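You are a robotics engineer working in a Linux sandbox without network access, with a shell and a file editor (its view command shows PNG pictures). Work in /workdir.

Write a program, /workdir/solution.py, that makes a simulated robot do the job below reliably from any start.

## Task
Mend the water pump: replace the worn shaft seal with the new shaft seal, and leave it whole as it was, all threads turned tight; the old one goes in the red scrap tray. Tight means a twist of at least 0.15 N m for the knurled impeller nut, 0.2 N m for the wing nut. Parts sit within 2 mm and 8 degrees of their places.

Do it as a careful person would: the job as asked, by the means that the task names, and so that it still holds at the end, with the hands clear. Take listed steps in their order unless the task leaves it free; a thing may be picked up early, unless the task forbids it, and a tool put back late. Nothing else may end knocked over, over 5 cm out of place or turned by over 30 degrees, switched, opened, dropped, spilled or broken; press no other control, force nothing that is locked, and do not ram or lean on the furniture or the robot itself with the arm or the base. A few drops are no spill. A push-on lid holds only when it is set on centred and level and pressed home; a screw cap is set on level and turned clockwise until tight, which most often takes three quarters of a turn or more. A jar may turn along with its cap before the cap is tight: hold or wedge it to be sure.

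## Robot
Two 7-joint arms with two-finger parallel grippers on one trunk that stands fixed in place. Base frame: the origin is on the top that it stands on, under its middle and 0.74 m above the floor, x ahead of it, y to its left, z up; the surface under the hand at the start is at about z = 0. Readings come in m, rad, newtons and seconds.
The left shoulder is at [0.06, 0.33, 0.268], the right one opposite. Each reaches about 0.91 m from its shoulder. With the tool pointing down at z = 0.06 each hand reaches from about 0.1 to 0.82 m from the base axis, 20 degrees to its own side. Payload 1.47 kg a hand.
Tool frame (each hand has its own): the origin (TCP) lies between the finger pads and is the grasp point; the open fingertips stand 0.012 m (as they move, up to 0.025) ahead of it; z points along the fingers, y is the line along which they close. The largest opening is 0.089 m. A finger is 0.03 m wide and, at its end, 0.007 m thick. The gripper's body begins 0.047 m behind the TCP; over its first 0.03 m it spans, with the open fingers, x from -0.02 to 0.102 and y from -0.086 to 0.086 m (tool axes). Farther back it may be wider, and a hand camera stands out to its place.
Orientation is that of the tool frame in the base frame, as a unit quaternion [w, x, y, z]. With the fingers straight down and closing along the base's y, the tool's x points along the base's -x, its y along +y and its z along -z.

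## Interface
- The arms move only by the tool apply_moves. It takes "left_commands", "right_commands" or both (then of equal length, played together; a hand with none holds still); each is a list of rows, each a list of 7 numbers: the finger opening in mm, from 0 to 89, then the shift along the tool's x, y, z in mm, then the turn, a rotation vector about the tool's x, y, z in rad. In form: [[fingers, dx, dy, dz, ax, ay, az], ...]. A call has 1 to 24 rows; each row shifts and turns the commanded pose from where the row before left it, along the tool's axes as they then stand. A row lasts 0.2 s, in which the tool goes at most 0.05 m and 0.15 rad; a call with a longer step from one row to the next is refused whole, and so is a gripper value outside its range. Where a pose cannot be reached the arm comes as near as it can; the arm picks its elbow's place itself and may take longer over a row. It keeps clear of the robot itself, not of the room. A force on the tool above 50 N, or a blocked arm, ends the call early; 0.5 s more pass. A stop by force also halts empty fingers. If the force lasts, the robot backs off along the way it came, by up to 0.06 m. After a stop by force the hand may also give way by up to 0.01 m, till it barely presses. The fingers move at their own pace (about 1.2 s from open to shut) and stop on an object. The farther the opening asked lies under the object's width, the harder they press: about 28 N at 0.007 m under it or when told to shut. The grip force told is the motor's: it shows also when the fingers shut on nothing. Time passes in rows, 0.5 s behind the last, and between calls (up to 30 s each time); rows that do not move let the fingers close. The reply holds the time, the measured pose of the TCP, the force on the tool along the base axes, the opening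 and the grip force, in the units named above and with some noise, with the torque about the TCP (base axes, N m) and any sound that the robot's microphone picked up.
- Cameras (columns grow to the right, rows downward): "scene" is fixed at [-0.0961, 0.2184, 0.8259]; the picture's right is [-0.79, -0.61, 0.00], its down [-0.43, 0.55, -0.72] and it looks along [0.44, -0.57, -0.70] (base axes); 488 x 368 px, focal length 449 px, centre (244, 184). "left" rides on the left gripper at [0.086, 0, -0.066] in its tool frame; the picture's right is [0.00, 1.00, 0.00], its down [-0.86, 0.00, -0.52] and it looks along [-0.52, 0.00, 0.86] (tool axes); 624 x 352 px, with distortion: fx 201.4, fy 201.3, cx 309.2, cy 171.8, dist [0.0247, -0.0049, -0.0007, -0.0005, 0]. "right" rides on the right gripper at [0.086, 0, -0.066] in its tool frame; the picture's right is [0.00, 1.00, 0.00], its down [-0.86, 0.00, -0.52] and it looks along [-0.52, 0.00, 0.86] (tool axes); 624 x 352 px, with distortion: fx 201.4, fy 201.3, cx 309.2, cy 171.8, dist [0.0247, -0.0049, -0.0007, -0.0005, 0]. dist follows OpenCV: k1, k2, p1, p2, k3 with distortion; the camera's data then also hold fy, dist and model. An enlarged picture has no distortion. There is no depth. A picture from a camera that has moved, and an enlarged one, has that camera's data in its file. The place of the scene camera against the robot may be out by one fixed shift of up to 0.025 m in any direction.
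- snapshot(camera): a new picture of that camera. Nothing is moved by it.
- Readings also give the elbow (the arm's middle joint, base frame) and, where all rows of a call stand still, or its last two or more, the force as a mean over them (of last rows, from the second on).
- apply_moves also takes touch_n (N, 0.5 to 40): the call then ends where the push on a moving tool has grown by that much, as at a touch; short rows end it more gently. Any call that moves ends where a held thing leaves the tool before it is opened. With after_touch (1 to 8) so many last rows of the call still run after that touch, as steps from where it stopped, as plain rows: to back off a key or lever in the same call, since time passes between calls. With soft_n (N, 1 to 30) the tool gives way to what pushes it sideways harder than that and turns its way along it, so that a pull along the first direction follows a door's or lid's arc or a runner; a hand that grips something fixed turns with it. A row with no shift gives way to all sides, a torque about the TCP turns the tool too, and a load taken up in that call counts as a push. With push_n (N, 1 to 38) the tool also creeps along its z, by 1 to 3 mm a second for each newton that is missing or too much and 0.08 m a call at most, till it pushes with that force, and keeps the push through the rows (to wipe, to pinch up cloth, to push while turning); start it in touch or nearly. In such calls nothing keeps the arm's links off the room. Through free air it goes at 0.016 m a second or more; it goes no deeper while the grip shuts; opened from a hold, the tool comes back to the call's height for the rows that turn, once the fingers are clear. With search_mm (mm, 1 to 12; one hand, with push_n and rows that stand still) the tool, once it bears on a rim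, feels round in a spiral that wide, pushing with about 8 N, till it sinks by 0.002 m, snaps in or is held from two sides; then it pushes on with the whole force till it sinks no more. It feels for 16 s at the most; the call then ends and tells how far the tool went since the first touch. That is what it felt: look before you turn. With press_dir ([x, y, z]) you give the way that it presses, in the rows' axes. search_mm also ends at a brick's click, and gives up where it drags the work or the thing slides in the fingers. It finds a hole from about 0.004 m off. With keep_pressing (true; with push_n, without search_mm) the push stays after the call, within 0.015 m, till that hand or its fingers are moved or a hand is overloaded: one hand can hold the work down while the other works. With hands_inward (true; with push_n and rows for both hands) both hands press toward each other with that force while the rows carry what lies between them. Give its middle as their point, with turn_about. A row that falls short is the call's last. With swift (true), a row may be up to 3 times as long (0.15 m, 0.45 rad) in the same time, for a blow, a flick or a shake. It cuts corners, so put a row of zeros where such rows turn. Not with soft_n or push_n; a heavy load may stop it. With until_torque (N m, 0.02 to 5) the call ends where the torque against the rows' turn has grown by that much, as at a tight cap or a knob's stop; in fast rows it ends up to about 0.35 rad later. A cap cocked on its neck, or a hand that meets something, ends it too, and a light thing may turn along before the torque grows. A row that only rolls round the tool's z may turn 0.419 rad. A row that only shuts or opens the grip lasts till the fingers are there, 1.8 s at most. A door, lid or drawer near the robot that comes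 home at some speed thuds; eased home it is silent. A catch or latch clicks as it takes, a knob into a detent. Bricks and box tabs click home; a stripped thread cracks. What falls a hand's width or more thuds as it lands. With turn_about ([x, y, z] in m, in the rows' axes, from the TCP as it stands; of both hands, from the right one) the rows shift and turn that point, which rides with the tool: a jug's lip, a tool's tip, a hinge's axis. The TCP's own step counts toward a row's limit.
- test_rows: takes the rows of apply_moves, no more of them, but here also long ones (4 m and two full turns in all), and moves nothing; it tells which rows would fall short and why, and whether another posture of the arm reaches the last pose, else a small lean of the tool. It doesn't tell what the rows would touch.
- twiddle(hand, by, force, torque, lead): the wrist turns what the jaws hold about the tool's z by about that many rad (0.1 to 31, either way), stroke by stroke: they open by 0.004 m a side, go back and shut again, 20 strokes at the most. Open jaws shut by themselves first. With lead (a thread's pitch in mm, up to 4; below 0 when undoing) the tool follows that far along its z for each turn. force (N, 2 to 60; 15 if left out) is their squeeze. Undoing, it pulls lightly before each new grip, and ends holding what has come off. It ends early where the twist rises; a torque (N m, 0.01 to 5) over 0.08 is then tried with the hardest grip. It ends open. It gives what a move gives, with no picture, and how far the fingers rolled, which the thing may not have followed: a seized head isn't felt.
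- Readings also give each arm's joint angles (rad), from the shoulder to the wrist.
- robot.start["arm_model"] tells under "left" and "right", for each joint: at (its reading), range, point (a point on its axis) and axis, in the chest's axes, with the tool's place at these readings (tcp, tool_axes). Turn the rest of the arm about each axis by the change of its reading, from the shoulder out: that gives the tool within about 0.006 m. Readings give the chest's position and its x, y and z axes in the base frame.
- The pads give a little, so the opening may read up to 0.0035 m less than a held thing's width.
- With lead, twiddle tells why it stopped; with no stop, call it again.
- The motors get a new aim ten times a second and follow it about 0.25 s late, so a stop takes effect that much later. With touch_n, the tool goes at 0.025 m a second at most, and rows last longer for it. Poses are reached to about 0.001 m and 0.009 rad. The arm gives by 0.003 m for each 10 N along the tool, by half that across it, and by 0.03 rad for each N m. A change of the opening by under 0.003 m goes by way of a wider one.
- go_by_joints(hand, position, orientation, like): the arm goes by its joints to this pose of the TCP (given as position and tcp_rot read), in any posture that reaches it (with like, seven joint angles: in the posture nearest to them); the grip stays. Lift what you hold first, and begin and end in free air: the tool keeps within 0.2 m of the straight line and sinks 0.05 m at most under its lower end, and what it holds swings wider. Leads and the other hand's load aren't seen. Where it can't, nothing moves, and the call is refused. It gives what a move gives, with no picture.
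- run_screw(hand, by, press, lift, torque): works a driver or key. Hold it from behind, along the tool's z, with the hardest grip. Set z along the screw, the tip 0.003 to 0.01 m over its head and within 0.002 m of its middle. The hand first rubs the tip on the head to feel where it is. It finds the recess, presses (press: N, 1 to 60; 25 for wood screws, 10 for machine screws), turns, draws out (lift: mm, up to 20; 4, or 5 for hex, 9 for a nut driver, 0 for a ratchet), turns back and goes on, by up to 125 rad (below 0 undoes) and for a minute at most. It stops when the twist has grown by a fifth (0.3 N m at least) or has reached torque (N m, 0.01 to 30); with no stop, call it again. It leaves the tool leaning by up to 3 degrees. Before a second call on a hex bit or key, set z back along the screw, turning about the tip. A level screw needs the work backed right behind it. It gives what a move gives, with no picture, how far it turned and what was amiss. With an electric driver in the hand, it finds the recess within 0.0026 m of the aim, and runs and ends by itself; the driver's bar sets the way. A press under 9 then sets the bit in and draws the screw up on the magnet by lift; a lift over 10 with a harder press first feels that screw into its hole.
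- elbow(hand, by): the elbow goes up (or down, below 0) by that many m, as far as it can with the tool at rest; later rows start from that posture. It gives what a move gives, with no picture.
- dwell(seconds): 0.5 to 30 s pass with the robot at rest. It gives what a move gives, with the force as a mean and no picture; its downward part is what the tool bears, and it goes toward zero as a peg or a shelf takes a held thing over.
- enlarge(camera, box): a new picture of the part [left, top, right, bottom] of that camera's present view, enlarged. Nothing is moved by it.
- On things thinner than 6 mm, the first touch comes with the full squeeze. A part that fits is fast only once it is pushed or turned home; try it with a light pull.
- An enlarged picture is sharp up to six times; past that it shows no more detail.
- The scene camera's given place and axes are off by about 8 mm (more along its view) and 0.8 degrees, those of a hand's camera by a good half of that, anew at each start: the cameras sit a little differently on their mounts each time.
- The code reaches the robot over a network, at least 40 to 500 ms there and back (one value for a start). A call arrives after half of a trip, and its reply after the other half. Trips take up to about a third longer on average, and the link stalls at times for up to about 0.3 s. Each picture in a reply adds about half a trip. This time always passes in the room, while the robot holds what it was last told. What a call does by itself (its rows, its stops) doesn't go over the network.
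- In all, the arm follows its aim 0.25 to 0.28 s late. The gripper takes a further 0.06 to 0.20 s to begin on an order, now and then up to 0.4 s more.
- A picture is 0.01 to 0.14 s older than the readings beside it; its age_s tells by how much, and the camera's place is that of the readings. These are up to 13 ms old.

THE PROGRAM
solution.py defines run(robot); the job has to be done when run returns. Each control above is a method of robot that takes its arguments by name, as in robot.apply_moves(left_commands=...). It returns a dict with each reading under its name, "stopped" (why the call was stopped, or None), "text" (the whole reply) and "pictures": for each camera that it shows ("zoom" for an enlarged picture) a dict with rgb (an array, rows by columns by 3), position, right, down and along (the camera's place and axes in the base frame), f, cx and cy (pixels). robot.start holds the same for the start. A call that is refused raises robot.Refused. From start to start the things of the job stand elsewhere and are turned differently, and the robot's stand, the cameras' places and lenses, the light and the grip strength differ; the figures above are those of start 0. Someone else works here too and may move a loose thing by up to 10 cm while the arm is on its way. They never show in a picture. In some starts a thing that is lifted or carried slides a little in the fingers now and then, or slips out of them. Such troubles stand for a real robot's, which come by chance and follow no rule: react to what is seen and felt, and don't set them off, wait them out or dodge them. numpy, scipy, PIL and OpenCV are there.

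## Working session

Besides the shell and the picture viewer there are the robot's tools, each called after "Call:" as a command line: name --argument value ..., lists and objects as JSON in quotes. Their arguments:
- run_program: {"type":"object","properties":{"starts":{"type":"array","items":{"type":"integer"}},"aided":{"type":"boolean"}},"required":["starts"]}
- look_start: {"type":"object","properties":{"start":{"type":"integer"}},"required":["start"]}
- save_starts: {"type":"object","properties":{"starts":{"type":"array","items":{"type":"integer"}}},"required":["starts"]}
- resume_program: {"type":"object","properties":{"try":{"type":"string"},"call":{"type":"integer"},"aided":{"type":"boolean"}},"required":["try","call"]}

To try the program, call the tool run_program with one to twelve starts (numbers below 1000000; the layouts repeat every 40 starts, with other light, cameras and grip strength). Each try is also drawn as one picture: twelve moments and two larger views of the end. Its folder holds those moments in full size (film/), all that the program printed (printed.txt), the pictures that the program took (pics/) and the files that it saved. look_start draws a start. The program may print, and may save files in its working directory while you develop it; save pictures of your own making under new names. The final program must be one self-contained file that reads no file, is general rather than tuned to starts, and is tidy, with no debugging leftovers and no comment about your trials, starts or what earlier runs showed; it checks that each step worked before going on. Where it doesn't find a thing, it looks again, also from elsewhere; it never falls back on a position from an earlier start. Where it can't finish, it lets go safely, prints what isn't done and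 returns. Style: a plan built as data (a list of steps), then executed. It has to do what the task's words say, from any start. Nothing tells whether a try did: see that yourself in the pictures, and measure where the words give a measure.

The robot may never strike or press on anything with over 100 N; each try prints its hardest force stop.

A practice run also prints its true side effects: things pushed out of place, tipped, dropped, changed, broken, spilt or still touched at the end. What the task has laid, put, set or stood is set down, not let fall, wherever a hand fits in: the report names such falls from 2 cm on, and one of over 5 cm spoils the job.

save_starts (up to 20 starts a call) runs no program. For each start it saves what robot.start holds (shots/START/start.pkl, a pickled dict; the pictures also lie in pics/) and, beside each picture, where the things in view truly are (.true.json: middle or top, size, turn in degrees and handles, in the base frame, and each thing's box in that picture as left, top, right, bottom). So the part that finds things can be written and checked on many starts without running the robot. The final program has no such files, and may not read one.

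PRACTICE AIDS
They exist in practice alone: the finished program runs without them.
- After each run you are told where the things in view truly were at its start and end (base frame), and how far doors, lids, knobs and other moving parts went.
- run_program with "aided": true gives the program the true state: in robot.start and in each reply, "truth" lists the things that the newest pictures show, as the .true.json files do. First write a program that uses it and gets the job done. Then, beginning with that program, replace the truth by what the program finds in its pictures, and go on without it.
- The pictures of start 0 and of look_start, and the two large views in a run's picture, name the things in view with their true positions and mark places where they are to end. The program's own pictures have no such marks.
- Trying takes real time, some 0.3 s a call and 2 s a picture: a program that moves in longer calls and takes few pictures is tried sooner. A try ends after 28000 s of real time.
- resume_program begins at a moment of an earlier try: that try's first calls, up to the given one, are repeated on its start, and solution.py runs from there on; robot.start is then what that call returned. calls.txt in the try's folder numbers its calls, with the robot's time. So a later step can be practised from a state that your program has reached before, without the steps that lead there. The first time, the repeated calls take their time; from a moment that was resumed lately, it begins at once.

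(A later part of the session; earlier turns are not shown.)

```bash
cd /workdir && cat src/c_things.py
```

```text
# ---------------------------------------------------------------- the things and how they look
# A rim is a level round edge, (radius, height over the thing's foot). Lengths are in m, openings in mm.
# A block is (x from, x to, y from, y to, height), a drum an upright cylinder (radius, height).
# The pump's x runs from its axis toward the outlet, its y through the two studs.

COVER_RIMS, COVER_SEAT = ((0.0199, 0.040), (0.01455, 0.040), (0.0449, 0.0125)), 0.096
CASING_RIMS = ((0.035, 0.1008), (0.0449, 0.1015))
HUB_RIMS, HUB_SEAT = ((0.00695, 0.009), (0.00333, 0.009)), 0.110
SHAFT_TOP, STUD_TOP, STUD_SPAN = 0.113, 0.119, 0.062
EAR_TOP, EAR_THICKNESS, EAR_RADIUS = 0.014, 0.008, 0.0095
PUMP_BLOCKS = ((-0.065, 0.065, -0.065, 0.065, 0.012),                                           # the base plate
               (0.0, 0.072, -0.025, 0.025, 0.056), (0.04, 0.075, -0.012, 0.012, 0.098),         # the outlet
               (-0.010, 0.010, 0.04, 0.072, 0.102), (-0.003, 0.003, 0.059, 0.065, STUD_TOP),    # the ears and studs
               (-0.010, 0.010, -0.072, -0.04, 0.102), (-0.003, 0.003, -0.065, -0.059, STUD_TOP))
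PUMP_DRUMS = ((0.048, 0.076), (0.005, SHAFT_TOP))
CASING_WALL = 0.035, 0.046, 0.102       # its inner and outer radius, and its height
TRAY_HALF, TRAY_WALL, TRAY_TOP, TRAY_FLOOR = np.array([0.054, 0.044]), 0.004, 0.031, 0.004
PITCH, THREAD = 0.001, 0.006
GOOD_MATCH = 0.45


def wing_outline():
    """Both faces of both wings of a wing nut; they lie along x."""
    corners = np.array([(5.5, 9.2), (8.6, 18), (9.8, 19.6), (11, 20), (13.5, 20), (15, 19), (15.9, 17.3), (16.5, 12.3),
                        (16.2, 11.2), (12.2, 5.2), (7, 2.9)])
    run = np.r_[0, np.cumsum(np.linalg.norm(np.diff(corners, axis=0), axis=1))]
    steps = np.arange(0.5, run[-1] - 0.5, 0.8)[:, None] + [0.0, 0.05]
    x, z = np.interp(steps, run, corners[:, 0]), np.interp(steps, run, corners[:, 1])
    return np.concatenate([np.stack([end * x, face + 0 * x, z], -1) for end in (1, -1) for face in (1.5, -1.5)]) / 1000


def ear_outline(z):
    """The ends of the two ears that the studs go through; they lie along y."""
    outer_half = ring(EAR_RADIUS, z, (0, STUD_SPAN), 48)[:25]
    return np.concatenate([outer_half, outer_half * [-1, -1, 1]])


def on_studs(outline):
    return np.concatenate([outline + [0, side * STUD_SPAN, 0] for side in (1, -1)])


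def tray_outline():
    corners = np.array([(1, 1), (-1, 1), (-1, -1), (1, -1), (1, 1)])
    steps = (np.arange(4)[:, None] + np.linspace(0.15, 0.85, 12)).reshape(-1, 1) + [0.0, 0.01]
    x, y = (np.interp(steps, range(5), corners[:, k]) for k in (0, 1))
    return np.concatenate([np.stack([x * TRAY_HALF[0], y * TRAY_HALF[1], z + 0 * x], -1) for z in (0.0, TRAY_TOP)])


def tray_blocks():
    (x, y), wall = TRAY_HALF, TRAY_WALL
    return ((-x, x, -y, y, TRAY_FLOOR), (-x, wall - x, -y, y, TRAY_TOP), (x - wall, x, -y, y, TRAY_TOP),
            (-x, x, -y, wall - y, TRAY_TOP), (-x, x, y - wall, y, TRAY_TOP))


@dataclass(eq=False)
class Part:
    """A part of the pump, and what is known of where it is.

    Its state is "pump" (in its place), "loose" (over its shaft or studs, but not known to be home), "hand",
    "table" (seen to stand upright there), "fallen" (lying anywhere, anyhow), "tray" or "lost".
    """
    name: str
    hue: tuple                  # its greenness and blueness
    rims: tuple                 # those that show best from above
    under_rims: tuple           # those that show from below
    drums: tuple                # these and its blocks enclose it
    width: float                # between the fingers
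    opening: float              # of the fingers round it
    grip: float                 # height of the TCP over its foot
    waist: float                # height at which it is taken when it is not upright
    seat: float                 # height of its foot on the pump
    more_rims: tuple = ()       # others that show from above
    blocks: tuple = ()
    marks: np.ndarray = None    # edges that show how it is turned
    stud: int = 0               # the side of the stud that it sits on; 0 for the pump's axis
    flat: bool = False          # gripped by flat faces, which lie along its x
    reversible: bool = False    # has the same outline upside down
    chamfer: bool = False       # its bore has one, and that end has to be up
    by_rim: dict = None         # its width, opening and waist for a grip across its rim
    stroke: float = 0.0         # a nut's turn in one grip
    torques: tuple = ()         # the twist that a nut is given; the lower ones are for fingers that slip
    state: str = "pump"
    place: np.ndarray = None    # of its foot
    axis: np.ndarray = field(default_factory=lambda: UPRIGHT)       # from its foot to its top
    tumbled: bool = False       # has been lost from sight, and may have turned over
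    yaw: float = 0.0
    rise: float = 0.0           # how far it stands over its seat

    @property
    def radius(self):
        return max([radius for radius, _ in self.drums] + [block[3] for block in self.blocks])

    @property
    def height(self):
        return max(height for _, height in self.drums)

    @property
    def top(self):
        return self.place + self.axis * self.height

    @property
    def guide(self):
        """The height of the shaft or studs that it goes over."""
        return STUD_TOP if self.stud or self.radius > STUD_SPAN else SHAFT_TOP

    def lean(self, toward):
        """How far it leans toward a heading, when it has fallen."""
        return np.arctan2(self.axis @ heading(toward), self.axis[2])


def make_parts():
    seal = dict(rims=((0.01255, 0.012), (0.0053, 0.0112)), under_rims=((0.01255, 0.0), (0.0053, 0.0008)),
                drums=((0.0125, 0.012),), width=25, opening=35, grip=0.0272, waist=0.006, seat=0.076, reversible=True)
    wing_nut = dict(hue=(0.0, 0.0), rims=HUB_RIMS, under_rims=raised(HUB_RIMS, -0.009), marks=wing_outline(),
                    drums=((0.0165, 0.020),), width=3.2, opening=43, grip=0.0355, waist=0.0135, seat=HUB_SEAT,
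                    flat=True, stroke=PI, torques=(0.30, 0.24))
    parts = [
        Part("first wing nut", stud=1, **wing_nut),
        Part("second wing nut", stud=-1, **wing_nut),
        Part("cover", hue=(0.03, 0.55), rims=COVER_RIMS,
             under_rims=((0.0449, 0.0055), (0.0343, 0.0), (0.030, 0.0), (0.0149, 0.0057)),
             marks=np.concatenate([ear_outline(EAR_TOP), on_studs(ring(0.0037, EAR_TOP, count=36))]),
             drums=((0.046, 0.016), (0.020, 0.040)), blocks=((-0.010, 0.010, -0.072, 0.072, 0.016),),
             width=40, opening=54, grip=0.046, waist=0.028, seat=COVER_SEAT),
        Part("knurled nut", hue=(0.0, 0.0), rims=((0.0106, 0.012), (0.0034, 0.012)),
             under_rims=((0.0106, 0.0), (0.0034, 0.0)),
             drums=((0.011, 0.012),), width=22, opening=32, grip=0.028, waist=0.006, seat=0.104,
             reversible=True, chamfer=True, stroke=4.6, torques=(0.22, 0.18, 0.155)),
        Part("impeller", hue=(0.34, -1.13), rims=((0.01095, 0.016), (0.0053, 0.016)),
             under_rims=((0.033, 0.0), (0.0239, 0.0), (0.011, 0.0), (0.0053, 0.0)),
             more_rims=((0.0239, 0.006), (0.033, 0.006)), drums=((0.033, 0.010), (0.011, 0.016)),
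             width=22, opening=33, grip=0.0332, waist=0.014, seat=0.088, by_rim=dict(width=66, opening=78, waist=0.003)),
        Part("worn seal", hue=(-0.05, -0.62), **seal),
        Part("new seal", hue=(-0.06, 0.88), state="lost", **seal),
    ]
    return {part.name: part for part in parts}


def raised(rims, by):
    return tuple((radius, z + by) for radius, z in rims)


def best_place(view, rims, near, reach, cell=0.0005):
    """Where within reach of a foot point the rims match best, and how well."""
    grid = Grid(near, reach, cell)
    score = ring_match(view, grid, rims, near[2])
    best = np.unravel_index(np.argmax(score), score.shape)
    return at(grid.place(best), near[2]), score[best]


def best_yaw(views, outline, place, around, reach=PI / 2, step=0.01, blur=0.0004):
    """How an outline at a place is most likely turned, and how well it then matches."""
    yaws = around + np.arange(-reach, reach, step)
    outlines = np.stack([placed(outline, place, yaw) for yaw in yaws])
    score = np.mean([outline_match(view, outlines, blur) for view in views], 0)
    return yaws[np.argmax(score)], score.max()


def colour_fits(view, part, foot):
    radius, z = max(part.rims)
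    seen = np.median(blueness(view.sample(view.project(ring(0.8 * radius, z)[:, 0] + foot))))
    return abs(seen - part.hue[1]) < 0.35 + 0.2 * abs(part.hue[1])


def upside_down(view, part, foot):
    """Whether the rims that belong lower down show as well level with the part's top."""
    low, high = (outline_match(view, placed(outline_of(rims), foot), 0.0007)
                 for rims in (part.more_rims, [(radius, part.height) for radius, _ in part.more_rims]))
    return high > low - 0.08


def see_part(view, part, near, reach, unsure):
    """The foot point and yaw of a part that stands upright within reach of a foot point, or None.

    Where it is unsure what stands there, the colour and the marks have to fit as well as the rims.
    """
    foot, _ = best_place(view, part.rims, near, reach)
    rims = outline_of(part.rims)
    foot[:2] = fit_outline([view], lambda x: placed(rims, at(x, near[2])), foot[:2], [0.002] * 2, (0.0006, 0.0004))
    each = [outline_match(view, placed(ring(*rim), foot)) for rim in part.rims]
    if np.mean(each) < GOOD_MATCH or min(each) < 0.2 or (part.tumbled and part.more_rims and upside_down(view, part, foot)):
        return None
    yaw, marked = (part.yaw, 1.0) if part.marks is None else best_yaw([view], part.marks, foot, part.yaw)
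    return None if unsure and (marked < 0.18 or not colour_fits(view, part, foot)) else (foot, yaw)


def shows_chamfer(view, part):
    """Whether the bore of a standing part has a chamfer on top: a ring round it that is shaded unlike the face."""
    radius, top = part.rims[0][0], part.top
    x = fit_outline([view], lambda x: ring(x[2], top[2], x), [*top[:2], radius], [0.001, 0.001, 0.0005], (0.0005, 0.0003))
    bore, edge, face = (tones(view.sample(view.project(ring(share * x[2], top[2], x)[:, 0]), view.rgb))[:, 2]
                        for share in (0.276, 0.333, 0.4))
    return np.abs(edge - face).mean() > 0.25 * np.abs(bore - face).mean()


def likely_places(view, rims, middle, reach, blue=False, count=4):
    """The places in a wide view where level rims may be, the likeliest first."""
    radius, top = max(rims)
    grid = Grid(middle, reach, max(0.0008, 0.8 / view.scale(at(middle, top))))
    score = ring_match(view, grid, rims, 0.0)
    if blue:
        colour = cv2.GaussianBlur(blueness(view.flatten(grid, top)[0]), (0, 0), 0.4 * radius / grid.cell)
        score = score * np.clip(colour / 0.4, 0.2, 1.0)
    return [grid.place(index) for index in peaks(score, int(0.02 / grid.cell), 0.2)[:count]]


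def likeness(rgb, part):
    """How much colours are like a part's: 0 to 1."""
    hue = np.array(part.hue)
    return np.exp(-0.5 * (((tones(rgb)[..., :2] - hue) / ([0.04, 0.15] + 0.2 * np.abs(hue))) ** 2).sum(-1))


def patches(view, part, near):
    """For each pixel, how much a patch of the part's size and colour, with sharp edges, stands out there."""
    size = min(part.radius, 0.045) * view.scale(near)
    sharp = cv2.GaussianBlur(np.abs(edge_field(view.smooth)), (0, 0), 0.2 * size)
    cue = (likeness(view.smooth, part) * np.minimum(sharp / 0.15, 1)).astype(np.float32)
    return np.maximum(cv2.GaussianBlur(cue, (0, 0), 0.55 * size) - 0.8 * cv2.GaussianBlur(cue, (0, 0), 1.3 * size), 0)


@lru_cache(maxsize=None)
def edges_of(part):
    """A part's edges about its middle, and for each point on them the normals of two faces; it shows if one of them does."""
    edges, faces = [], []
    for rims, level in ((part.rims + part.more_rims, UPRIGHT), (part.under_rims, -UPRIGHT)):
        for radius, z in rims:
            edges.append(ring(radius, z, count=24 if radius > 0.006 else 12))
            outward = edges[-1][:, 0] * [1, 1, 0] * (radius == max(rims)[0])
            faces.append(np.stack([np.tile(level, (len(outward), 1)), outward], 1))
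    if part.flat:
        edges.append(part.marks[::3])
        faces.append(np.tile([[0, 1, 0], [0, -1, 0]], (len(edges[-1]), 1, 1)))
    elif part.marks is not None:
        for level, drop in ((UPRIGHT, 0.0), (-UPRIGHT, EAR_THICKNESS)):
            edges.append(part.marks[::3] - UPRIGHT * drop)
            faces.append(np.tile(level, (len(edges[-1]), 2, 1)))
    return np.concatenate(edges) - UPRIGHT * part.height / 2, np.concatenate(faces)


def pose_match(view, part, middles, turns, blur):
    """For each of many poses, how well the part's visible edges, its two flanks and its colour fit the picture."""
    def posed(points):
        return points @ turns.transpose(0, 2, 1) + middles[:, None]

    (edges, faces), (radius, top) = edges_of(part), part.rims[0]
    to_camera = np.einsum("pji,pj->pi", turns, view.camera()[0] - middles)
    across = np.cross(UPRIGHT, to_camera / np.linalg.norm(to_camera, axis=1, keepdims=True))[:, None]
    side_on = np.linalg.norm(across, axis=-1)
    steps = (np.linspace(0.15, 0.85, 7)[:, None] + [0.0, 0.01]).reshape(-1, 1) * UPRIGHT * top - UPRIGHT * part.height / 2
    flanks = [posed(steps + way * radius * across / side_on[..., None]) for way in (1, -1)]
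    outlines = np.concatenate([posed(edges.reshape(-1, 3)), *flanks], 1).reshape(len(middles), -1, 2, 3)
    weights = np.c_[(np.einsum("nki,pi->pnk", faces, to_camera) > 0).any(-1), np.tile(side_on ** 2, len(steps))]
    shape = (edge_support(view, outlines, blur) * weights).sum(-1) / np.maximum(weights.sum(-1), 0.3 * len(edges))
    radius, top = max(part.rims + part.more_rims)
    radius = max(0.75 * radius, radius - 0.006)
    inside = posed(np.concatenate([ring(radius, share * top - part.height / 2, count=6)[:, 0] for share in (0.1, 0.9)]))
    return shape * np.minimum(0.4 + likeness(view.sample(view.project(inside)), part).mean(-1), 1.0)


def fit_pose(views, part, near, bench):
    """The match, middle and rotation of the part's best pose near a point.

    Many poses are drawn at random, and then more of them, ever closer round the best.
    """
    chance, blur = np.random.default_rng(0), max(0.0014, part.radius / 18)
    middles = near + chance.normal(0, part.radius / 4, (6000, 3)) * [1, 1, 1.5]
    middles[:, 2] = np.abs(middles[:, 2] - 0.005) + 0.005
    turns = Rotation.from_quat(chance.normal(size=(len(middles), 4)))
    while True:
        poses = middles, turns.as_matrix()
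        score = np.mean([pose_match(view, part, *poses, blur) for view in views], 0) * bench.may_lie(part, *poses)
        best = np.repeat(np.argsort(-score)[:70], 20)
        if blur < 0.00045:
            return score.max(), middles[best[0]], turns[best[0]]
        steps = chance.normal(0, min(1.4 * blur, 1100 * blur ** 2), (2, len(best), 3))
        spins = chance.uniform(-PI, PI, (len(best), 1)) * (chance.random((len(best), 1)) < 0.2) * UPRIGHT
        middles = middles[best] + steps[0] * [1, 1, 1.5]
        turns = Rotation.from_rotvec(steps[1] / min(part.radius, 0.03)) * turns[best] * Rotation.from_rotvec(spins)
        blur *= 0.79


def see_lying(views, part, middle, reach, bench):
    """Where round a place a part seems to lie, the likeliest first, from views of several sides."""
    grid = Grid(middle, reach, 0.003)
    points = np.stack([grid.points(z) for z in np.arange(0.006, 0.15, 0.004)])
    score = 0.0
    for view in views:
        pixels = view.project(points)
        score = score + np.sqrt(view.sample(pixels, patches(view, part, middle))[..., 0] * view.shows(pixels)) / len(views)
    likely = peaks(score * bench.may_rest(part, points), (9, 7, 7), 0.1)[:6]
    poses = [fit_pose(views, part, points[index], bench) for index in likely]
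    return [place for match, place, _ in sorted(poses, key=lambda pose: -pose[0]) if match > 0.55 * GOOD_MATCH]


def pump_rims(closed):
    return raised(COVER_RIMS, COVER_SEAT) if closed else CASING_RIMS


def see_pump(view, closed, near, reach):
    """The axis of the pump, with its cover on or off, or None."""
    outline = outline_of(pump_rims(closed))
    axis, _ = best_place(view, pump_rims(closed), near, reach)
    axis[:2] = fit_outline([view], lambda x: placed(outline, at(x, 0.0)), axis[:2], [0.002] * 2, (0.0008, 0.0005))
    return axis if outline_match(view, placed(outline, axis)) > GOOD_MATCH else None


def see_pump_yaw(views, closed, axis):
    marks = np.concatenate([ear_outline(HUB_SEAT if closed else 0.102), on_studs(ring(0.002, STUD_TOP, count=24))])
    return outlet_side(views, axis, best_yaw(views, marks, axis, 0.0, step=0.004)[0])


def see_tray(view, middle, reach):
    """The middle and yaw of the red tray, or None."""
    grid, outline = Grid(middle, reach, 0.002), tray_outline()
    image, seen = view.flatten(grid, TRAY_TOP)
    labels, count = ndimage.label(ndimage.binary_closing((redness(image) > 0.3) & seen, iterations=2))
    for label in range(1, count + 1):
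        cells = np.argwhere(labels == label)
        centre, sides, angle = cv2.minAreaRect(cells.astype(np.float32))
        short, long = np.sort(sides) * grid.cell
        if 0.078 < short < 0.135 and 0.098 < long < 0.155 and len(cells) > 0.6 * sides[0] * sides[1]:
            shifts = Grid(grid.place(centre), 0.016, 0.002).points().reshape(-1, 3)
            poses = [(*shift[:2], np.radians(angle) + turn) for turn in (0, PI / 2) for shift in shifts]
            outlines = np.stack([placed(outline, at(pose, 0.0), pose[2]) for pose in poses])
            pose = poses[np.argmax(outline_match(view, outlines, 0.0015))]
            pose = fit_outline([view], lambda x: placed(outline, at(x, 0.0), x[2]), pose,
                               [0.004, 0.004, 0.1], (0.003, 0.002))
            return at(pose, 0.0), pose[2]
    return None


def see_bare_table(view, grid, round_about):
    """The cells that show the bare table top: wide, even patches of the colour that prevails round a place."""
    image, seen = view.flatten(grid, 0.0)
    tone = tones(image)
    near = seen & (np.linalg.norm(grid.points() - at(round_about, 0.0), axis=-1) < 0.25)
    off = np.abs(tone - np.median(tone[near], 0)) / [0.06, 0.22, 0.75]
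    even = np.hypot(*np.gradient(tone[..., 2])) < 0.09
    labels, _ = ndimage.label(ndimage.binary_opening(seen & even & (off.max(-1) < 1), iterations=2))
    wide = np.bincount(labels.ravel()) * grid.cell ** 2 > 0.006
    return wide[labels] & (labels > 0)


def fit_mount(sightings, mount, axis, yaw, cells):
    """Measure the camera's mount from sightings (view, rims, their place on the pump); gives the pump's axis and yaw."""
    for cell in cells:
        found = []
        for view, rims, place in sightings:
            top = max(z for _, z in rims)
            seen, match = best_place(view, rims, placed(at(place, 0.0), axis, yaw), 25 * cell, cell)
            if match > 0.4:
                found.append((view, at(place, top), view.project(at(seen, top))))

        def misses(x):
            mount.error = x[:6]
            gaps = [(view.project(placed(point, at(x[6:8], 0.0), x[8])) - pixel) / view.scale(point + axis)
                    for view, point, pixel in found]
            return np.r_[np.ravel(gaps) / 0.0004, x[:6] / mount.spread, (x[8] - yaw) / 0.1]

        x = least_squares(misses, np.r_[mount.error, axis[:2], yaw], loss="soft_l1", x_scale=0.005).x
        mount.error, axis, yaw = x[:6], at(x[6:8], 0.0), x[8]
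    return axis, yaw


def refine_mount(views, mount, axis, yaw):
    """Fit the mount and the closed pump to all its rims; gives the pump's axis and yaw, and how well they match."""
    whole = np.concatenate([outline_of(pump_rims(True)), on_studs(outline_of(raised(HUB_RIMS, HUB_SEAT)))])

    def model(x):
        mount.error = x[:6]
        return placed(whole, at(x[6:8], 0.0), x[8])

    x = fit_outline(views, model, np.r_[mount.error, axis[:2], yaw], np.r_[mount.spread, 0.01, 0.01, 0.1],
                    (0.0016, 0.001, 0.0006, 0.0004))
    return at(x[6:8], 0.0), x[8], [outline_match(view, model(x)) for view in views]


def outlet_side(views, axis, yaw):
    """Of the two ways that the pump may face, the one with the brass outlet at its x."""
    def brass(way):
        spot = placed(ring(0.002, 0.095, (0.071, 0), 8)[:, 0], axis, way)
        showing = [view for view in views if view.shows(view.project(spot)).all()]
        return sum(-blueness(view.sample(view.project(spot))).mean() for view in showing)

    return max((yaw, yaw + PI), key=brass)
```

```bash
cd /workdir && cat dev/short.sh; cat dev/trace.py; cat dev/fake.py; ls runs | tail -14; cat runs/038_start483/printed.txt
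```

```text
short () 
{ 
    sed -E 's/stopped in row ([0-9]+) : the force on the tool changed by as much as was asked/TOUCH\1/; s/the right tool went since the first touch://; s/ J3 [-0-9.]+( J5 [-0-9.]+)? J7 [-0-9.]+//; s/^ *([0-9]+)\.[0-9] +/\1 /' | cut -c1-${1:-190}
}
story () { grep -E "INJECT|TROUBLE|< closer|lying|< search|> close_on|< hold|> set_down|> follow|< spot" runs/$1/log.txt | sed -E 's/ tint.*pic/ pic/; s/ dict$//; s/near \[[^]]*\] //; s/\.[0-9]([],])/\1/g' | awk -v a=$2 -v b=$3 '$1>=a && $1<=b' | short ${4:-170}; }


# ======== dev tracer (never in the final file)
import time as _time, pickle as _pickle, traceback as _tb, functools as _ft
_LOG=open('log.txt','w',buffering=1); _D=[0]; _T=[0.0]; _TRUTH=[None]; _N=[0]; _JOB=[None]; _VIEWS=[]
def _say(*a): print('%6.1f'%_T[0],' '*_D[0],*a,file=_LOG)
def _f(x):
    if isinstance(x,Part): return x.name
    if isinstance(x,Stance): return 'S(%s y%.0f t%.0f)'%(_f(x.place),np.degrees(x.yaw),np.degrees(x.tilt))
    if isinstance(x,np.ndarray): return str(np.round(x*1000,1).tolist()) if x.size<=6 else 'arr'
    if isinstance(x,(float,np.floating)): return '%.3f'%x
    if isinstance(x,(tuple,list)): return '('+','.join(_f(y) for y in x[:7])+')'
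    if isinstance(x,(str,int,bool,np.bool_)) or x is None: return str(x)
    return type(x).__name__
_NAMES={'first wing nut':'wing nut','second wing nut':'wing nut','cover':'pump cover','knurled nut':'knurled','impeller':'brass impeller','worn seal':'worn','new seal':'new shaft'}
def _true(part,near):
    c=[t for t in _TRUTH[0] or [] if _NAMES[part.name] in t['name'] and 'foot_top_z' in t]
    if not c: return ''
    t=min(c,key=lambda t:apart(t['centre'],near))
    return 'TRUE %s foot %.0f yaw %s tilt %s'%(_f(np.array(t['centre'])),t['foot_top_z'][0]*1000,t['yaw'],t.get('tilt'))
def _wrap(cls,name,quiet=False):
    fn=getattr(cls,name)
    @_ft.wraps(fn)
    def w(self,*a,**k):
        if not quiet: _say('>',name,*map(_f,a))
        _D[0]+=1
        try: r=fn(self,*a,**k)
        except Trouble as e:
            if not getattr(e,'said',0): _say('!! TROUBLE',e); e.said=1
            raise
        finally: _D[0]-=1
        if name=='spot': _say('< spot',a[0].name,'near',_f(a[1]),r,_f(a[0].place),'yaw %.1f'%np.degrees(a[0].yaw),_true(a[0],a[1]),_TINT[0],'pic',len(_VIEWS)-1); _TINT[0]=''
        elif name=='search': _say('< search',a[0].state,_f(a[0].place),'axis',_f(a[0].axis),'rise',_f(a[0].rise))
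        elif name=='measure_pump': _say('< measure',r,_f(self.bench.pump),'%.2f'%np.degrees(self.bench.pump_yaw),_f(self.arm.mount.error))
        elif name=='survey': _say('< tray',_f(self.bench.tray),'%.0f'%np.degrees(self.bench.tray_yaw)); cv2.imwrite('map.png',np.stack([self.bench.bare*80.,np.sqrt(np.minimum(self.bench.heights(self.bench.grid.points(),0.),.3)/.3)*255,0*self.bench.others],-1)[::-1,::-1].astype(np.uint8))
        elif name=='look_closer': _say('< closer %.2f'%r[0],_f(r[1]),'tilt %.0f'%np.degrees(np.arccos(r[2].as_matrix()[2,2])),_true(a[0],r[1]),'pic',len(_VIEWS)-1)
        elif name=='close_on': _say('< hold',_f(self.hold.foot),'gap %.1f'%self.arm.gap)
        elif name=='turn': _say('< turn',_f(a[1]),r,'turns %.2f'%(a[0].rise*1000))
        elif r is not None: _say('<',name,_f(r))
        return r
    setattr(cls,name,w)
for _n,_v in list(vars(Job).items()):
    if callable(_v) and not _n.startswith('_') and _n not in ('tool_points','tries_at','route','check_hold','wide_views','near_views','grip_options','shut','seated','upright_grips','righting_grips','surroundings','can_travel','square_twist','straighten','best_grip','check_thread','lifted'):
        _wrap(Job,_n,_n in('look_closer','spot','turn','best_stance','regrip','overlook'))
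for _d in (FETCH,TAKE_OFF,SCRAP,FIT):
    for _k in _d: _d[_k]=getattr(Job,_d[_k].__name__)
PLAN[:]=[(w,getattr(Job,f.__name__),*a) for w,f,*a in PLAN]
_cf=colour_fits
def save_job(job,name):
    b=job.bench
    _pickle.dump(dict(start=job.arm.robot.start,error=job.arm.mount.error,bench={k:getattr(b,k) for k in ('pump','pump_yaw','tray','tray_yaw','bare','others')},
      parts={n:{k:getattr(p,k) for k in ('state','place','yaw','rise','tumbled')} for n,p in b.parts.items()}),open(name,'wb'))
def load_job(robot,name):
    d=_pickle.load(open(name,'rb')); now=robot.start; robot.start=d['start']; job=Job(robot)
    job.arm.mount.error=d['error']; vars(job.bench).update(d['bench'])
    for n,v in d['parts'].items(): vars(job.bench.parts[n]).update(v)
    job.arm.reading=now; job.arm.opening=min(round(job.arm.gap),89); job.arm.aim_here(); return job
_st=Job.straighten
def _st2(self):
    if not self.hold and any(p.state=='lost' for p in self.bench.parts.values()): save_job(self,'job%d.pkl'%_N[0]); _say('SAVED',_N[0])
    return _st(self)
Job.straighten=_st2
def colour_fits(view,part,foot):
    radius,z=max(part.rims); _TINT[0]='tint %.2f match %s'%(np.median(blueness(view.sample(view.project(ring(.8*radius,z)[:,0]+foot)))),np.round([outline_match(view,placed(ring(*r),foot)) for r in part.rims],2))
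    return _cf(view,part,foot)
_TINT=['']
_as=Hold.as_seen
def _as2(self,view):
    r=_as(self,view); o=outline_of(self.part.rims)
    c=[t for t in _TRUTH[0] or [] if _NAMES[self.part.name] in t['name'] and 'foot_top_z' in t]; tr=''
    if c:
        t=c[0]; m=view.tool.as_matrix(); tr='TRUE %s tilt %s turn %.1f'%(_f(view.tool.inv().apply(np.array(t['centre'])-view.tcp)+[0,0,self.part.height/2]),t.get('tilt'),(t['yaw']-np.degrees(np.arctan2(m[0,1],-m[1,1])))%180-90)
    _say('   as_seen',self.part.name,_f(self.foot),'%.1f'%np.degrees(self.turn),'->','same' if r is self else '%s turn %.1f tilt %.1f m %.2f'%(_f(r.foot),np.degrees(r.turn),np.degrees(r.tilt),0),tr,'pic',len(_VIEWS)-1)
    return r
Hold.as_seen=_as2
_sl=see_lying
def see_lying(views,part,*a):
    r=_sl(views,part,*a)
    _say('   lying',_f(r[:3]),_true(part,r[0] if r else part.place),'pic',len(_VIEWS)-1)
    return r
_vinit=View.__init__
def _vi(self,picture,tcp,mount):
    _vinit(self,picture,tcp,mount)
    if picture is _LASTPIC[0]:
        _pickle.dump(dict(pic=picture,tcp=tcp,error=mount.error,place=mount.place,axes=mount.axes.as_quat(),truth=_TRUTH[0],t=_T[0]),open('v%03d.pkl'%len(_VIEWS),'wb')); _VIEWS.append(1)
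View.__init__=_vi; _LASTPIC=[None]
class _Proxy:
    def __init__(s,r): s._r=r; s.start=r.start; s.Refused=r.Refused
    def __getattr__(s,name):
        fn=getattr(s._r,name)
        def call(**k):
            t0=_time.time()
            try: r=fn(**k)
            except Exception as e: _say('REFUSED',name,e); raise
            _N[0]+=1
            if r.get('pictures'):
                _TRUTH[0]=r.get('truth'); _LASTPIC[0]=list(r['pictures'].values())[-1]
            if 'right_position' in r and name!='test_rows':
                _T[0]=r['t']; rows=k.get('right_commands',[])
                w,x,y,z=r['right_tcp_rot']; m=Rotation.from_quat([x,y,z,w]).as_matrix()
                ex=' | '.join(l for l in r['text'].split('\n') if not l.startswith(('t:','left','right_','chest','right joints')))
                ex=ex.replace('the commanded pose is now the measured one','').replace('(right hand)','').split('; the commanded pose now')[0]
                _say('  #%d'%_N[0],name[:5],len(rows),' '.join('%s=%s'%(a[:5],b) for a,b in k.items() if a in('touch_n','push_n','until_torque','search_mm')),'p',_f(np.array(r['right_position'])),'y%.0f l%.1f'%(np.degrees(np.arctan2(m[0,1],-m[1,1])),np.degrees(np.arccos(min(1,-m[2,2])))),'F',r['right_force'],'T',r['right_torque'][2],'w%.1f g%.0f'%(r['right_finger_gap']*1000,r['right_grasp_force']),'J3 %.1f J5 %.1f J7 %.1f'%tuple(r['right_joint angles'][2::2]),ex[:200])
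            elif name=='test_rows' and 'fall short' in r['text']: _say('  test',r['text'][:200].replace('\n',' '))
            return r
        return call
_run=run
def run(robot):
    try: (globals().get('dev_run') or _run)(_Proxy(robot))
    except Exception: _say(_tb.format_exc()); raise
    _say('END')
import pickle,glob,sys,time,json
for f in sorted(glob.glob('/workdir/src/[a-g]_*.py')): exec(compile(open(f).read(),f,'exec'))
np.set_printoptions(precision=2,suppress=True,linewidth=170)
class R:
    Refused=KeyError
    def __init__(s,n): s.start=pickle.load(open(f'/workdir/shots/{n}/start.pkl','rb'))
    def test_rows(s,**k): return {'text':''}
def layout(n):
    T={}
    for f in glob.glob(f'/workdir/shots/{n}/pics/*.true.json'):
        d=json.load(open(f))
        for t in (d if isinstance(d,list) else d.get('things',d)):
            if 'centre' in t: T[t['name']]=t
    j=Job(R(n)); b=j.bench
    b.pump=at(T['pump cover']['centre'],0.); b.pump_yaw=0.
    if 'scrap tray' in T: b.tray=at(T['scrap tray']['centre'],0.); b.tray_yaw=np.radians(T['scrap tray']['yaw'])
    if 'leaflet' in T:
        L=T['leaflet']; q=placed(b.grid.points()-at(L['centre'],0.),0.,-np.radians(L['yaw']))
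        ins=np.minimum(L['size'][0]/2-abs(q[...,0]),L['size'][1]/2-abs(q[...,1])); b.others=np.clip(3*ins,0,.29)
    return j,T
037_start71
037_start74
038_start483
038_start525
038_start569
038_start612
038_start654
038_start696
038_start738
038_start781
038_start823
038_start865
039_start483
039_start654
Trouble: the first wing nut has left the fingers.
Trouble: stopped in row 1 (right hand): the held thing left the tool; the commanded pose is now the measured one.
Trouble: stopped in row 9 (right hand): the held thing left the tool; the commanded pose is now the measured one.
Trouble: the fingers did not get the second wing nut.
Trouble: the fingers did not get the second wing nut.
Trouble: the second wing nut is not to be seen.
Trouble: the fingers did not get the second wing nut.
Trouble: stopped in row 2 (right hand): the held thing left the tool; the commanded pose is now the measured one.
Not done: take off the second wing nut; take off the cover; take off the knurled nut; take off the impeller; put the worn seal in the red tray; fit the new seal; fit the impeller; screw the knurled nut on tight; fit the cover; screw the first wing nut on tight; screw the second wing nut on tight; take the hand clear.
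```

```bash
cd /workdir && . dev/short.sh; story 039_start483 0 2000 150 | tail -50; echo; tail -30 runs/039_start483/log.txt | short 220 | head -14
```

```text
319 < hold [-0, -0, 46] gap 40.1
322 > set_down S([156, 144, 46] y79 t0) table
335 < spot cover True [158, 144, 0] yaw 78.6 TRUE [158, 144, 20] foot 0 yaw -12.0 tilt 0  pic 18
335 > follow knurled nut
342 < spot knurled nut True [203, -70, 104] yaw 0.0 TRUE [203, -70, 110] foot 104 yaw -90.0 tilt 0  pic 19
342 > close_on knurled nut S([203, -70, 132] y-71 t0)
350 < hold [0, -0, 27] gap 22.0
435 !! TROUBLE stopped in row 13 (right hand): the held thing left the tool; the commanded pose is now the measured one
440 > follow knurled nut
444 < spot knurled nut True [203, -70, 110] yaw 0.0 TRUE [203, -70, 116] foot 110 yaw -66.0 tilt 0  pic 20
444 > close_on knurled nut S([203, -70, 138] y-71 t0)
451 < hold [0, -0, 28] gap 21.8
455 > set_down S([291, 123, 28] y63 t0) table
459 !! TROUBLE stopped in row 9 (right hand): the held thing left the tool; the commanded pose is now the measured one
464 > follow knurled nut
467 < spot knurled nut False [243, 11, 0] yaw 57.2   pic 22
467 < spot knurled nut False [243, 11, 0] yaw 57.2   pic 23
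473 < spot knurled nut False [243, 11, 0] yaw 57.2   pic 25
473 < spot knurled nut False [243, 11, 0] yaw 57.2   pic 26
480 < spot knurled nut False [243, 11, 0] yaw 57.2   pic 28
480 < spot knurled nut False [243, 11, 0] yaw 57.2   pic 29
480 lying ([265, 82, 11],[359, -132, 34])  pic 29
509 < closer 0.34 [260, 86, 7] tilt 93  pic 32
534 < closer 0.23 [358, -133, 37] tilt 104  pic 35
554 lying ([399, -36, 45],[384, -76, 48],[416, 11, 47])  pic 38
590 < closer 0.23 [398, -27, 45] tilt 70  pic 41
613 < closer 0.24 [378, -78, 39] tilt 104  pic 44
619 < spot knurled nut False [243, 11, 0] yaw 57.2   pic 46
624 < spot knurled nut False [243, 11, 0] yaw 57.2   pic 48
624 < spot knurled nut False [243, 11, 0] yaw 57.2   pic 49
632 < spot knurled nut False [243, 11, 0] yaw 57.2   pic 51
632 lying ([261, 86, 8],[465, 209, 33],[444, 95, 29])  pic 51
660 < closer 0.34 [261, 86, 9] tilt 85  pic 54
683 < closer 0.19 [468, 209, 30] tilt 85 TRUE [471, 209, 11] foot -2 yaw 32.0 tilt 90 pic 57
689 < spot knurled nut False [243, 11, 0] yaw 57.2   pic 59
689 < spot knurled nut False [243, 11, 0] yaw 57.2   pic 60
701 < spot knurled nut False [243, 11, 0] yaw 57.2   pic 63
701 < spot knurled nut False [243, 11, 0] yaw 57.2   pic 64
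701 lying ([-0, 41, 49])  pic 64
735 < closer 0.37 [-1, 41, 50] tilt 87  pic 67
741 !! TROUBLE a pose is out of reach
746 !! TROUBLE a pose is out of reach
750 !! TROUBLE a pose is out of reach
755 !! TROUBLE a pose is out of reach
760 !! TROUBLE a pose is out of reach
765 !! TROUBLE a pose is out of reach
769 !! TROUBLE a pose is out of reach
774 !! TROUBLE a pose is out of reach
778 !! TROUBLE a pose is out of reach
782 !! TROUBLE a pose is out of reach

761 #382 apply 1  p [1.2, 45.5, 212.8] y-163 l0.4 F [-1.4, 0.6, 0.0] T -0.02 w72.0 g0 
762 #383 apply 1  p [1.2, 45.5, 212.8] y-163 l0.4 F [0.0, -0.9, 0.0] T 0.02 w82.2 g0 
763 #384 apply 4  p [1.2, 45.5, 212.8] y-163 l0.4 F [0.5, -0.3, -0.5] T 0.04 w82.2 g0 right hand out of reach, approached as far as the arm can: row 1 (row 1: the arm would meet the robot's body; short by 0.015 m and 0.0
765 #385 apply 1  p [1.2, 45.6, 212.8] y-163 l0.4 F [0.1, 0.6, -0.2] T 0.01 w82.2 g0 
765 !! TROUBLE a pose is out of reach
765 > recover
766 #386 apply 1  p [1.2, 45.6, 212.8] y-163 l0.4 F [-0.5, 0.9, 0.0] T 0.02 w82.2 g0 
767 #387 apply 1  p [1.2, 45.6, 212.7] y-163 l0.4 F [0.0, 0.0, 0.0] T -0.02 w88.9 g0 
768 #388 apply 4  p [1.2, 45.6, 212.7] y-163 l0.4 F [0.0, -0.1, 0.0] T 0.03 w88.9 g0 right hand out of reach, approached as far as the arm can: row 1 (row 1: the arm would meet the robot's body; short by 0.015 m and 0.0 
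769 #389 apply 1  p [1.2, 45.6, 212.8] y-163 l0.4 F [0.3, 0.1, -0.2] T -0.02 w88.9 g0 
769 !! TROUBLE a pose is out of reach
769 > recover
770 #390 apply 1  p [1.2, 45.6, 212.8] y-163 l0.4 F [0.1, -0.4, -0.2] T 0.0 w88.9 g0 
772 #391 apply 1  p [1.2, 45.6, 212.7] y-163 l0.4 F [0.6, 0.1, 0.4] T 0.02 w88.9 g0 
```

```bash
cd /workdir && . dev/short.sh; grep -n -B6 -A6 -m1 "TROUBLE" runs/039_start654/log.txt | short 260; ls runs/038_start483 runs/038_start483/film; ls runs/038_start483/pics | wc -l
```

```text
381- 437.1    < spot new seal near [194.1, -181.4, 0.0] True [193.8, -180.7, 0.0] yaw 0.0 TRUE [194.0, -181.0, 6.0] foot 0 yaw 33.0 tilt 0  pic 26
382- 437.1    > close_on new seal S([201.4, -190.5, 30.6] y-52 t18)
383- 439.6       #249 apply 7 touch=6 p [202.0, -190.4, 51.1] y-52 l17.9 F [0.0, 0.2, -0.3] T 0.05 w34.7 g0 
384- 440.5       #250 apply 1  p [200.9, -190.5, 50.9] y-52 l18.2 F [0.8, 0.2, 0.2] T 0.0 w34.7 g0 
385- 441.2       #251 apply 5 touch=6 p [201.4, -190.8, 50.7] y-52 l18.2 F [-0.4, -1.0, 0.8] T 0.03 w34.7 g0 right hand out of reach, approached as far as the arm can: row 1 (row 1: the arm would meet the robot's body; short by 0.004 m and 0.0 rad)
386- 442.0       #252 apply 1  p [201.2, -190.8, 50.6] y-52 l17.8 F [0.4, -0.4, 0.2] T -0.01 w34.7 g0 
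387: 442.0     !! TROUBLE a pose is out of reach
388- 442.0  > recover
389- 442.8     #253 apply 1  p [201.3, -190.8, 50.6] y-52 l17.8 F [0.9, 0.5, -0.3] T 0.04 w34.7 g0 
390- 444.0     #254 apply 1  p [201.2, -190.8, 50.6] y-52 l17.8 F [-0.3, 0.8, -0.1] T -0.01 w44.6 g0 
391- 445.4     #255 apply 4  p [201.0, -190.7, 95.6] y-52 l17.8 F [-0.2, -0.1, -0.1] T -0.01 w44.6 g0 
392- 445.4  > follow new seal dict
393- 445.4   SAVED 255
runs/038_start483:
calls.txt
film
film.png
pics
printed.txt
solution.py

runs/038_start483/film:
00_0s.png
01_40s.png
02_80s.png
03_132s.png
04_186s.png
05_258s.png
06_424s.png
07_602s.png
08_820s.png
09_962s.png
10_1140s.png
11_1286s.png
338
```

```bash
cd /workdir && ls runs/039_start483/film; . dev/short.sh; grep -n "" runs/039_start483/log.txt | awk '$2>=701 && $2<=747' | cut -d: -f2- | short 230 | head -30
```

```text
00_0s.png
01_40s.png
02_63s.png
03_97s.png
04_148s.png
05_184s.png
06_258s.png
07_323s.png
08_451s.png
09_632s.png
10_702s.png
11_783s.png
701 #337 apply 22  p [139.9, 10.0, 271.0] y162 l0.2 F [0.3, -0.2, -0.1] T 0.01 w32.0 g0 
701 > pick_out_on_pump knurled nut
701 < spot knurled nut near [203.3, -70.0, 110.0] False [243.5, 11.0, 0.0] yaw 57.2   pic 63
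701 < spot knurled nut near [203.3, -70.0, 104.0] False [243.5, 11.0, 0.0] yaw 57.2   pic 64
701 < pick_out_on_pump False
701 > pick_out knurled nut View [119.9, 11.0, 0.0] 0.130
701 < pick_out False
701 lying ([-0.9, 41.8, 49.7])  pic 64
701 test right hand would fall short: row 3 (row 3: the arm would meet the robot's body; short by 0.036 m and 0.244 rad; no clear posture reaches the last pose from here; it does with the tool turned by [-0.03
701 test right hand would fall short: row 4 (row 4: the arm would meet the robot's body; short by 0.034 m and 0.175 rad; no clear posture reaches the last pose from here; it does with the tool turned by [-0.24
701 > travel S([-0.9, 41.8, 210.7] y85 t0)
719 #344 apply 11  p [-1.4, 45.0, 211.4] y84 l0.1 F [-0.2, -0.3, -0.7] T -0.02 w32.0 g0 
719 test right hand would fall short: row 1, 2, 3 (row 1: the arm would meet the robot's body; short by 0.0 m and 0.244 rad; no clear posture reaches the last pose from here; it does with the tool turned by [-
719 test right hand would fall short: row 1, 2, 3, 4 (row 1: the arm would meet the robot's body; short by 0.0 m and 0.087 rad; another posture of the arm reaches the last pose)
719 test right hand would fall short: row 1, 2, 3 (row 1: the arm would meet the robot's body; short by 0.0 m and 0.07 rad; no clear posture reaches the last pose from here; it does with the tool turned by [-0
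719 test right hand would fall short: row 2, 3, 4 (row 2: the arm would meet the robot's body; short by 0.0 m and 0.489 rad; no clear posture reaches the last pose from here; it does with the tool turned by [-
719 test right hand would fall short: row 1, 2, 3 (row 1: the arm would meet the robot's body; short by 0.0 m and 0.07 rad; no clear posture reaches the last pose from here; it does with the tool turned by [-0
719 test right hand would fall short: row 2, 3, 4 (row 2: the arm would meet the robot's body; short by 0.0 m and 0.349 rad; another posture of the arm reaches the last pose)
719 > travel S([129.0, 40.4, 210.7] y-12 t0)
726 #353 apply 13  p [128.8, 43.7, 211.3] y-13 l0.3 F [0.3, -0.3, 0.3] T -0.03 w32.0 g0 
726 test right hand would fall short: row 4 (row 4: the arm would meet the robot's body; short by 0.009 m and 0.244 rad; no clear posture reaches the last pose from here; it does with the tool turned by [-0.26
726 > travel S([-0.9, 41.8, 210.7] y200 t0)
733 #357 apply 24  p [13.5, 47.4, 212.2] y176 l0.3 F [-0.2, 0.8, 0.4] T -0.03 w32.0 g0 
735 #358 apply 4  p [0.1, 46.2, 212.1] y-162 l0.3 F [0.3, -0.1, -0.9] T -0.01 w32.0 g0 
735 < closer 0.37 [-1.4, 41.3, 50.0] tilt 87  pic 67
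735 test right hand would fall short: row 1, 2, 3 (row 1: the arm would meet the robot's body; short by 0.082 m and 0.244 rad; another posture of the arm reaches the last pose)
735 test right hand would fall short: row 1, 2, 3 (row 1: the arm would meet the robot's body; short by 0.059 m and 0.82 rad; another posture of the arm reaches the last pose)
735 test right hand would fall short: row 1, 2, 3 (row 1: the arm would meet the robot's body; short by 0.081 m and 0.175 rad; another posture of the arm reaches the last pose)
735 > travel S([127.5, -150.2, 270.0] y-31 t0)
740 #364 apply 24  p [1.2, 45.5, 212.0] y-163 l0.3 F [-0.4, 0.3, -0.2] T 0.01 w32.0 g0 right hand out of reach, approached as far as the arm can: row 1 (row 1: the arm would meet the robot's body; short by 0.009 m and 0.122 rad)
```

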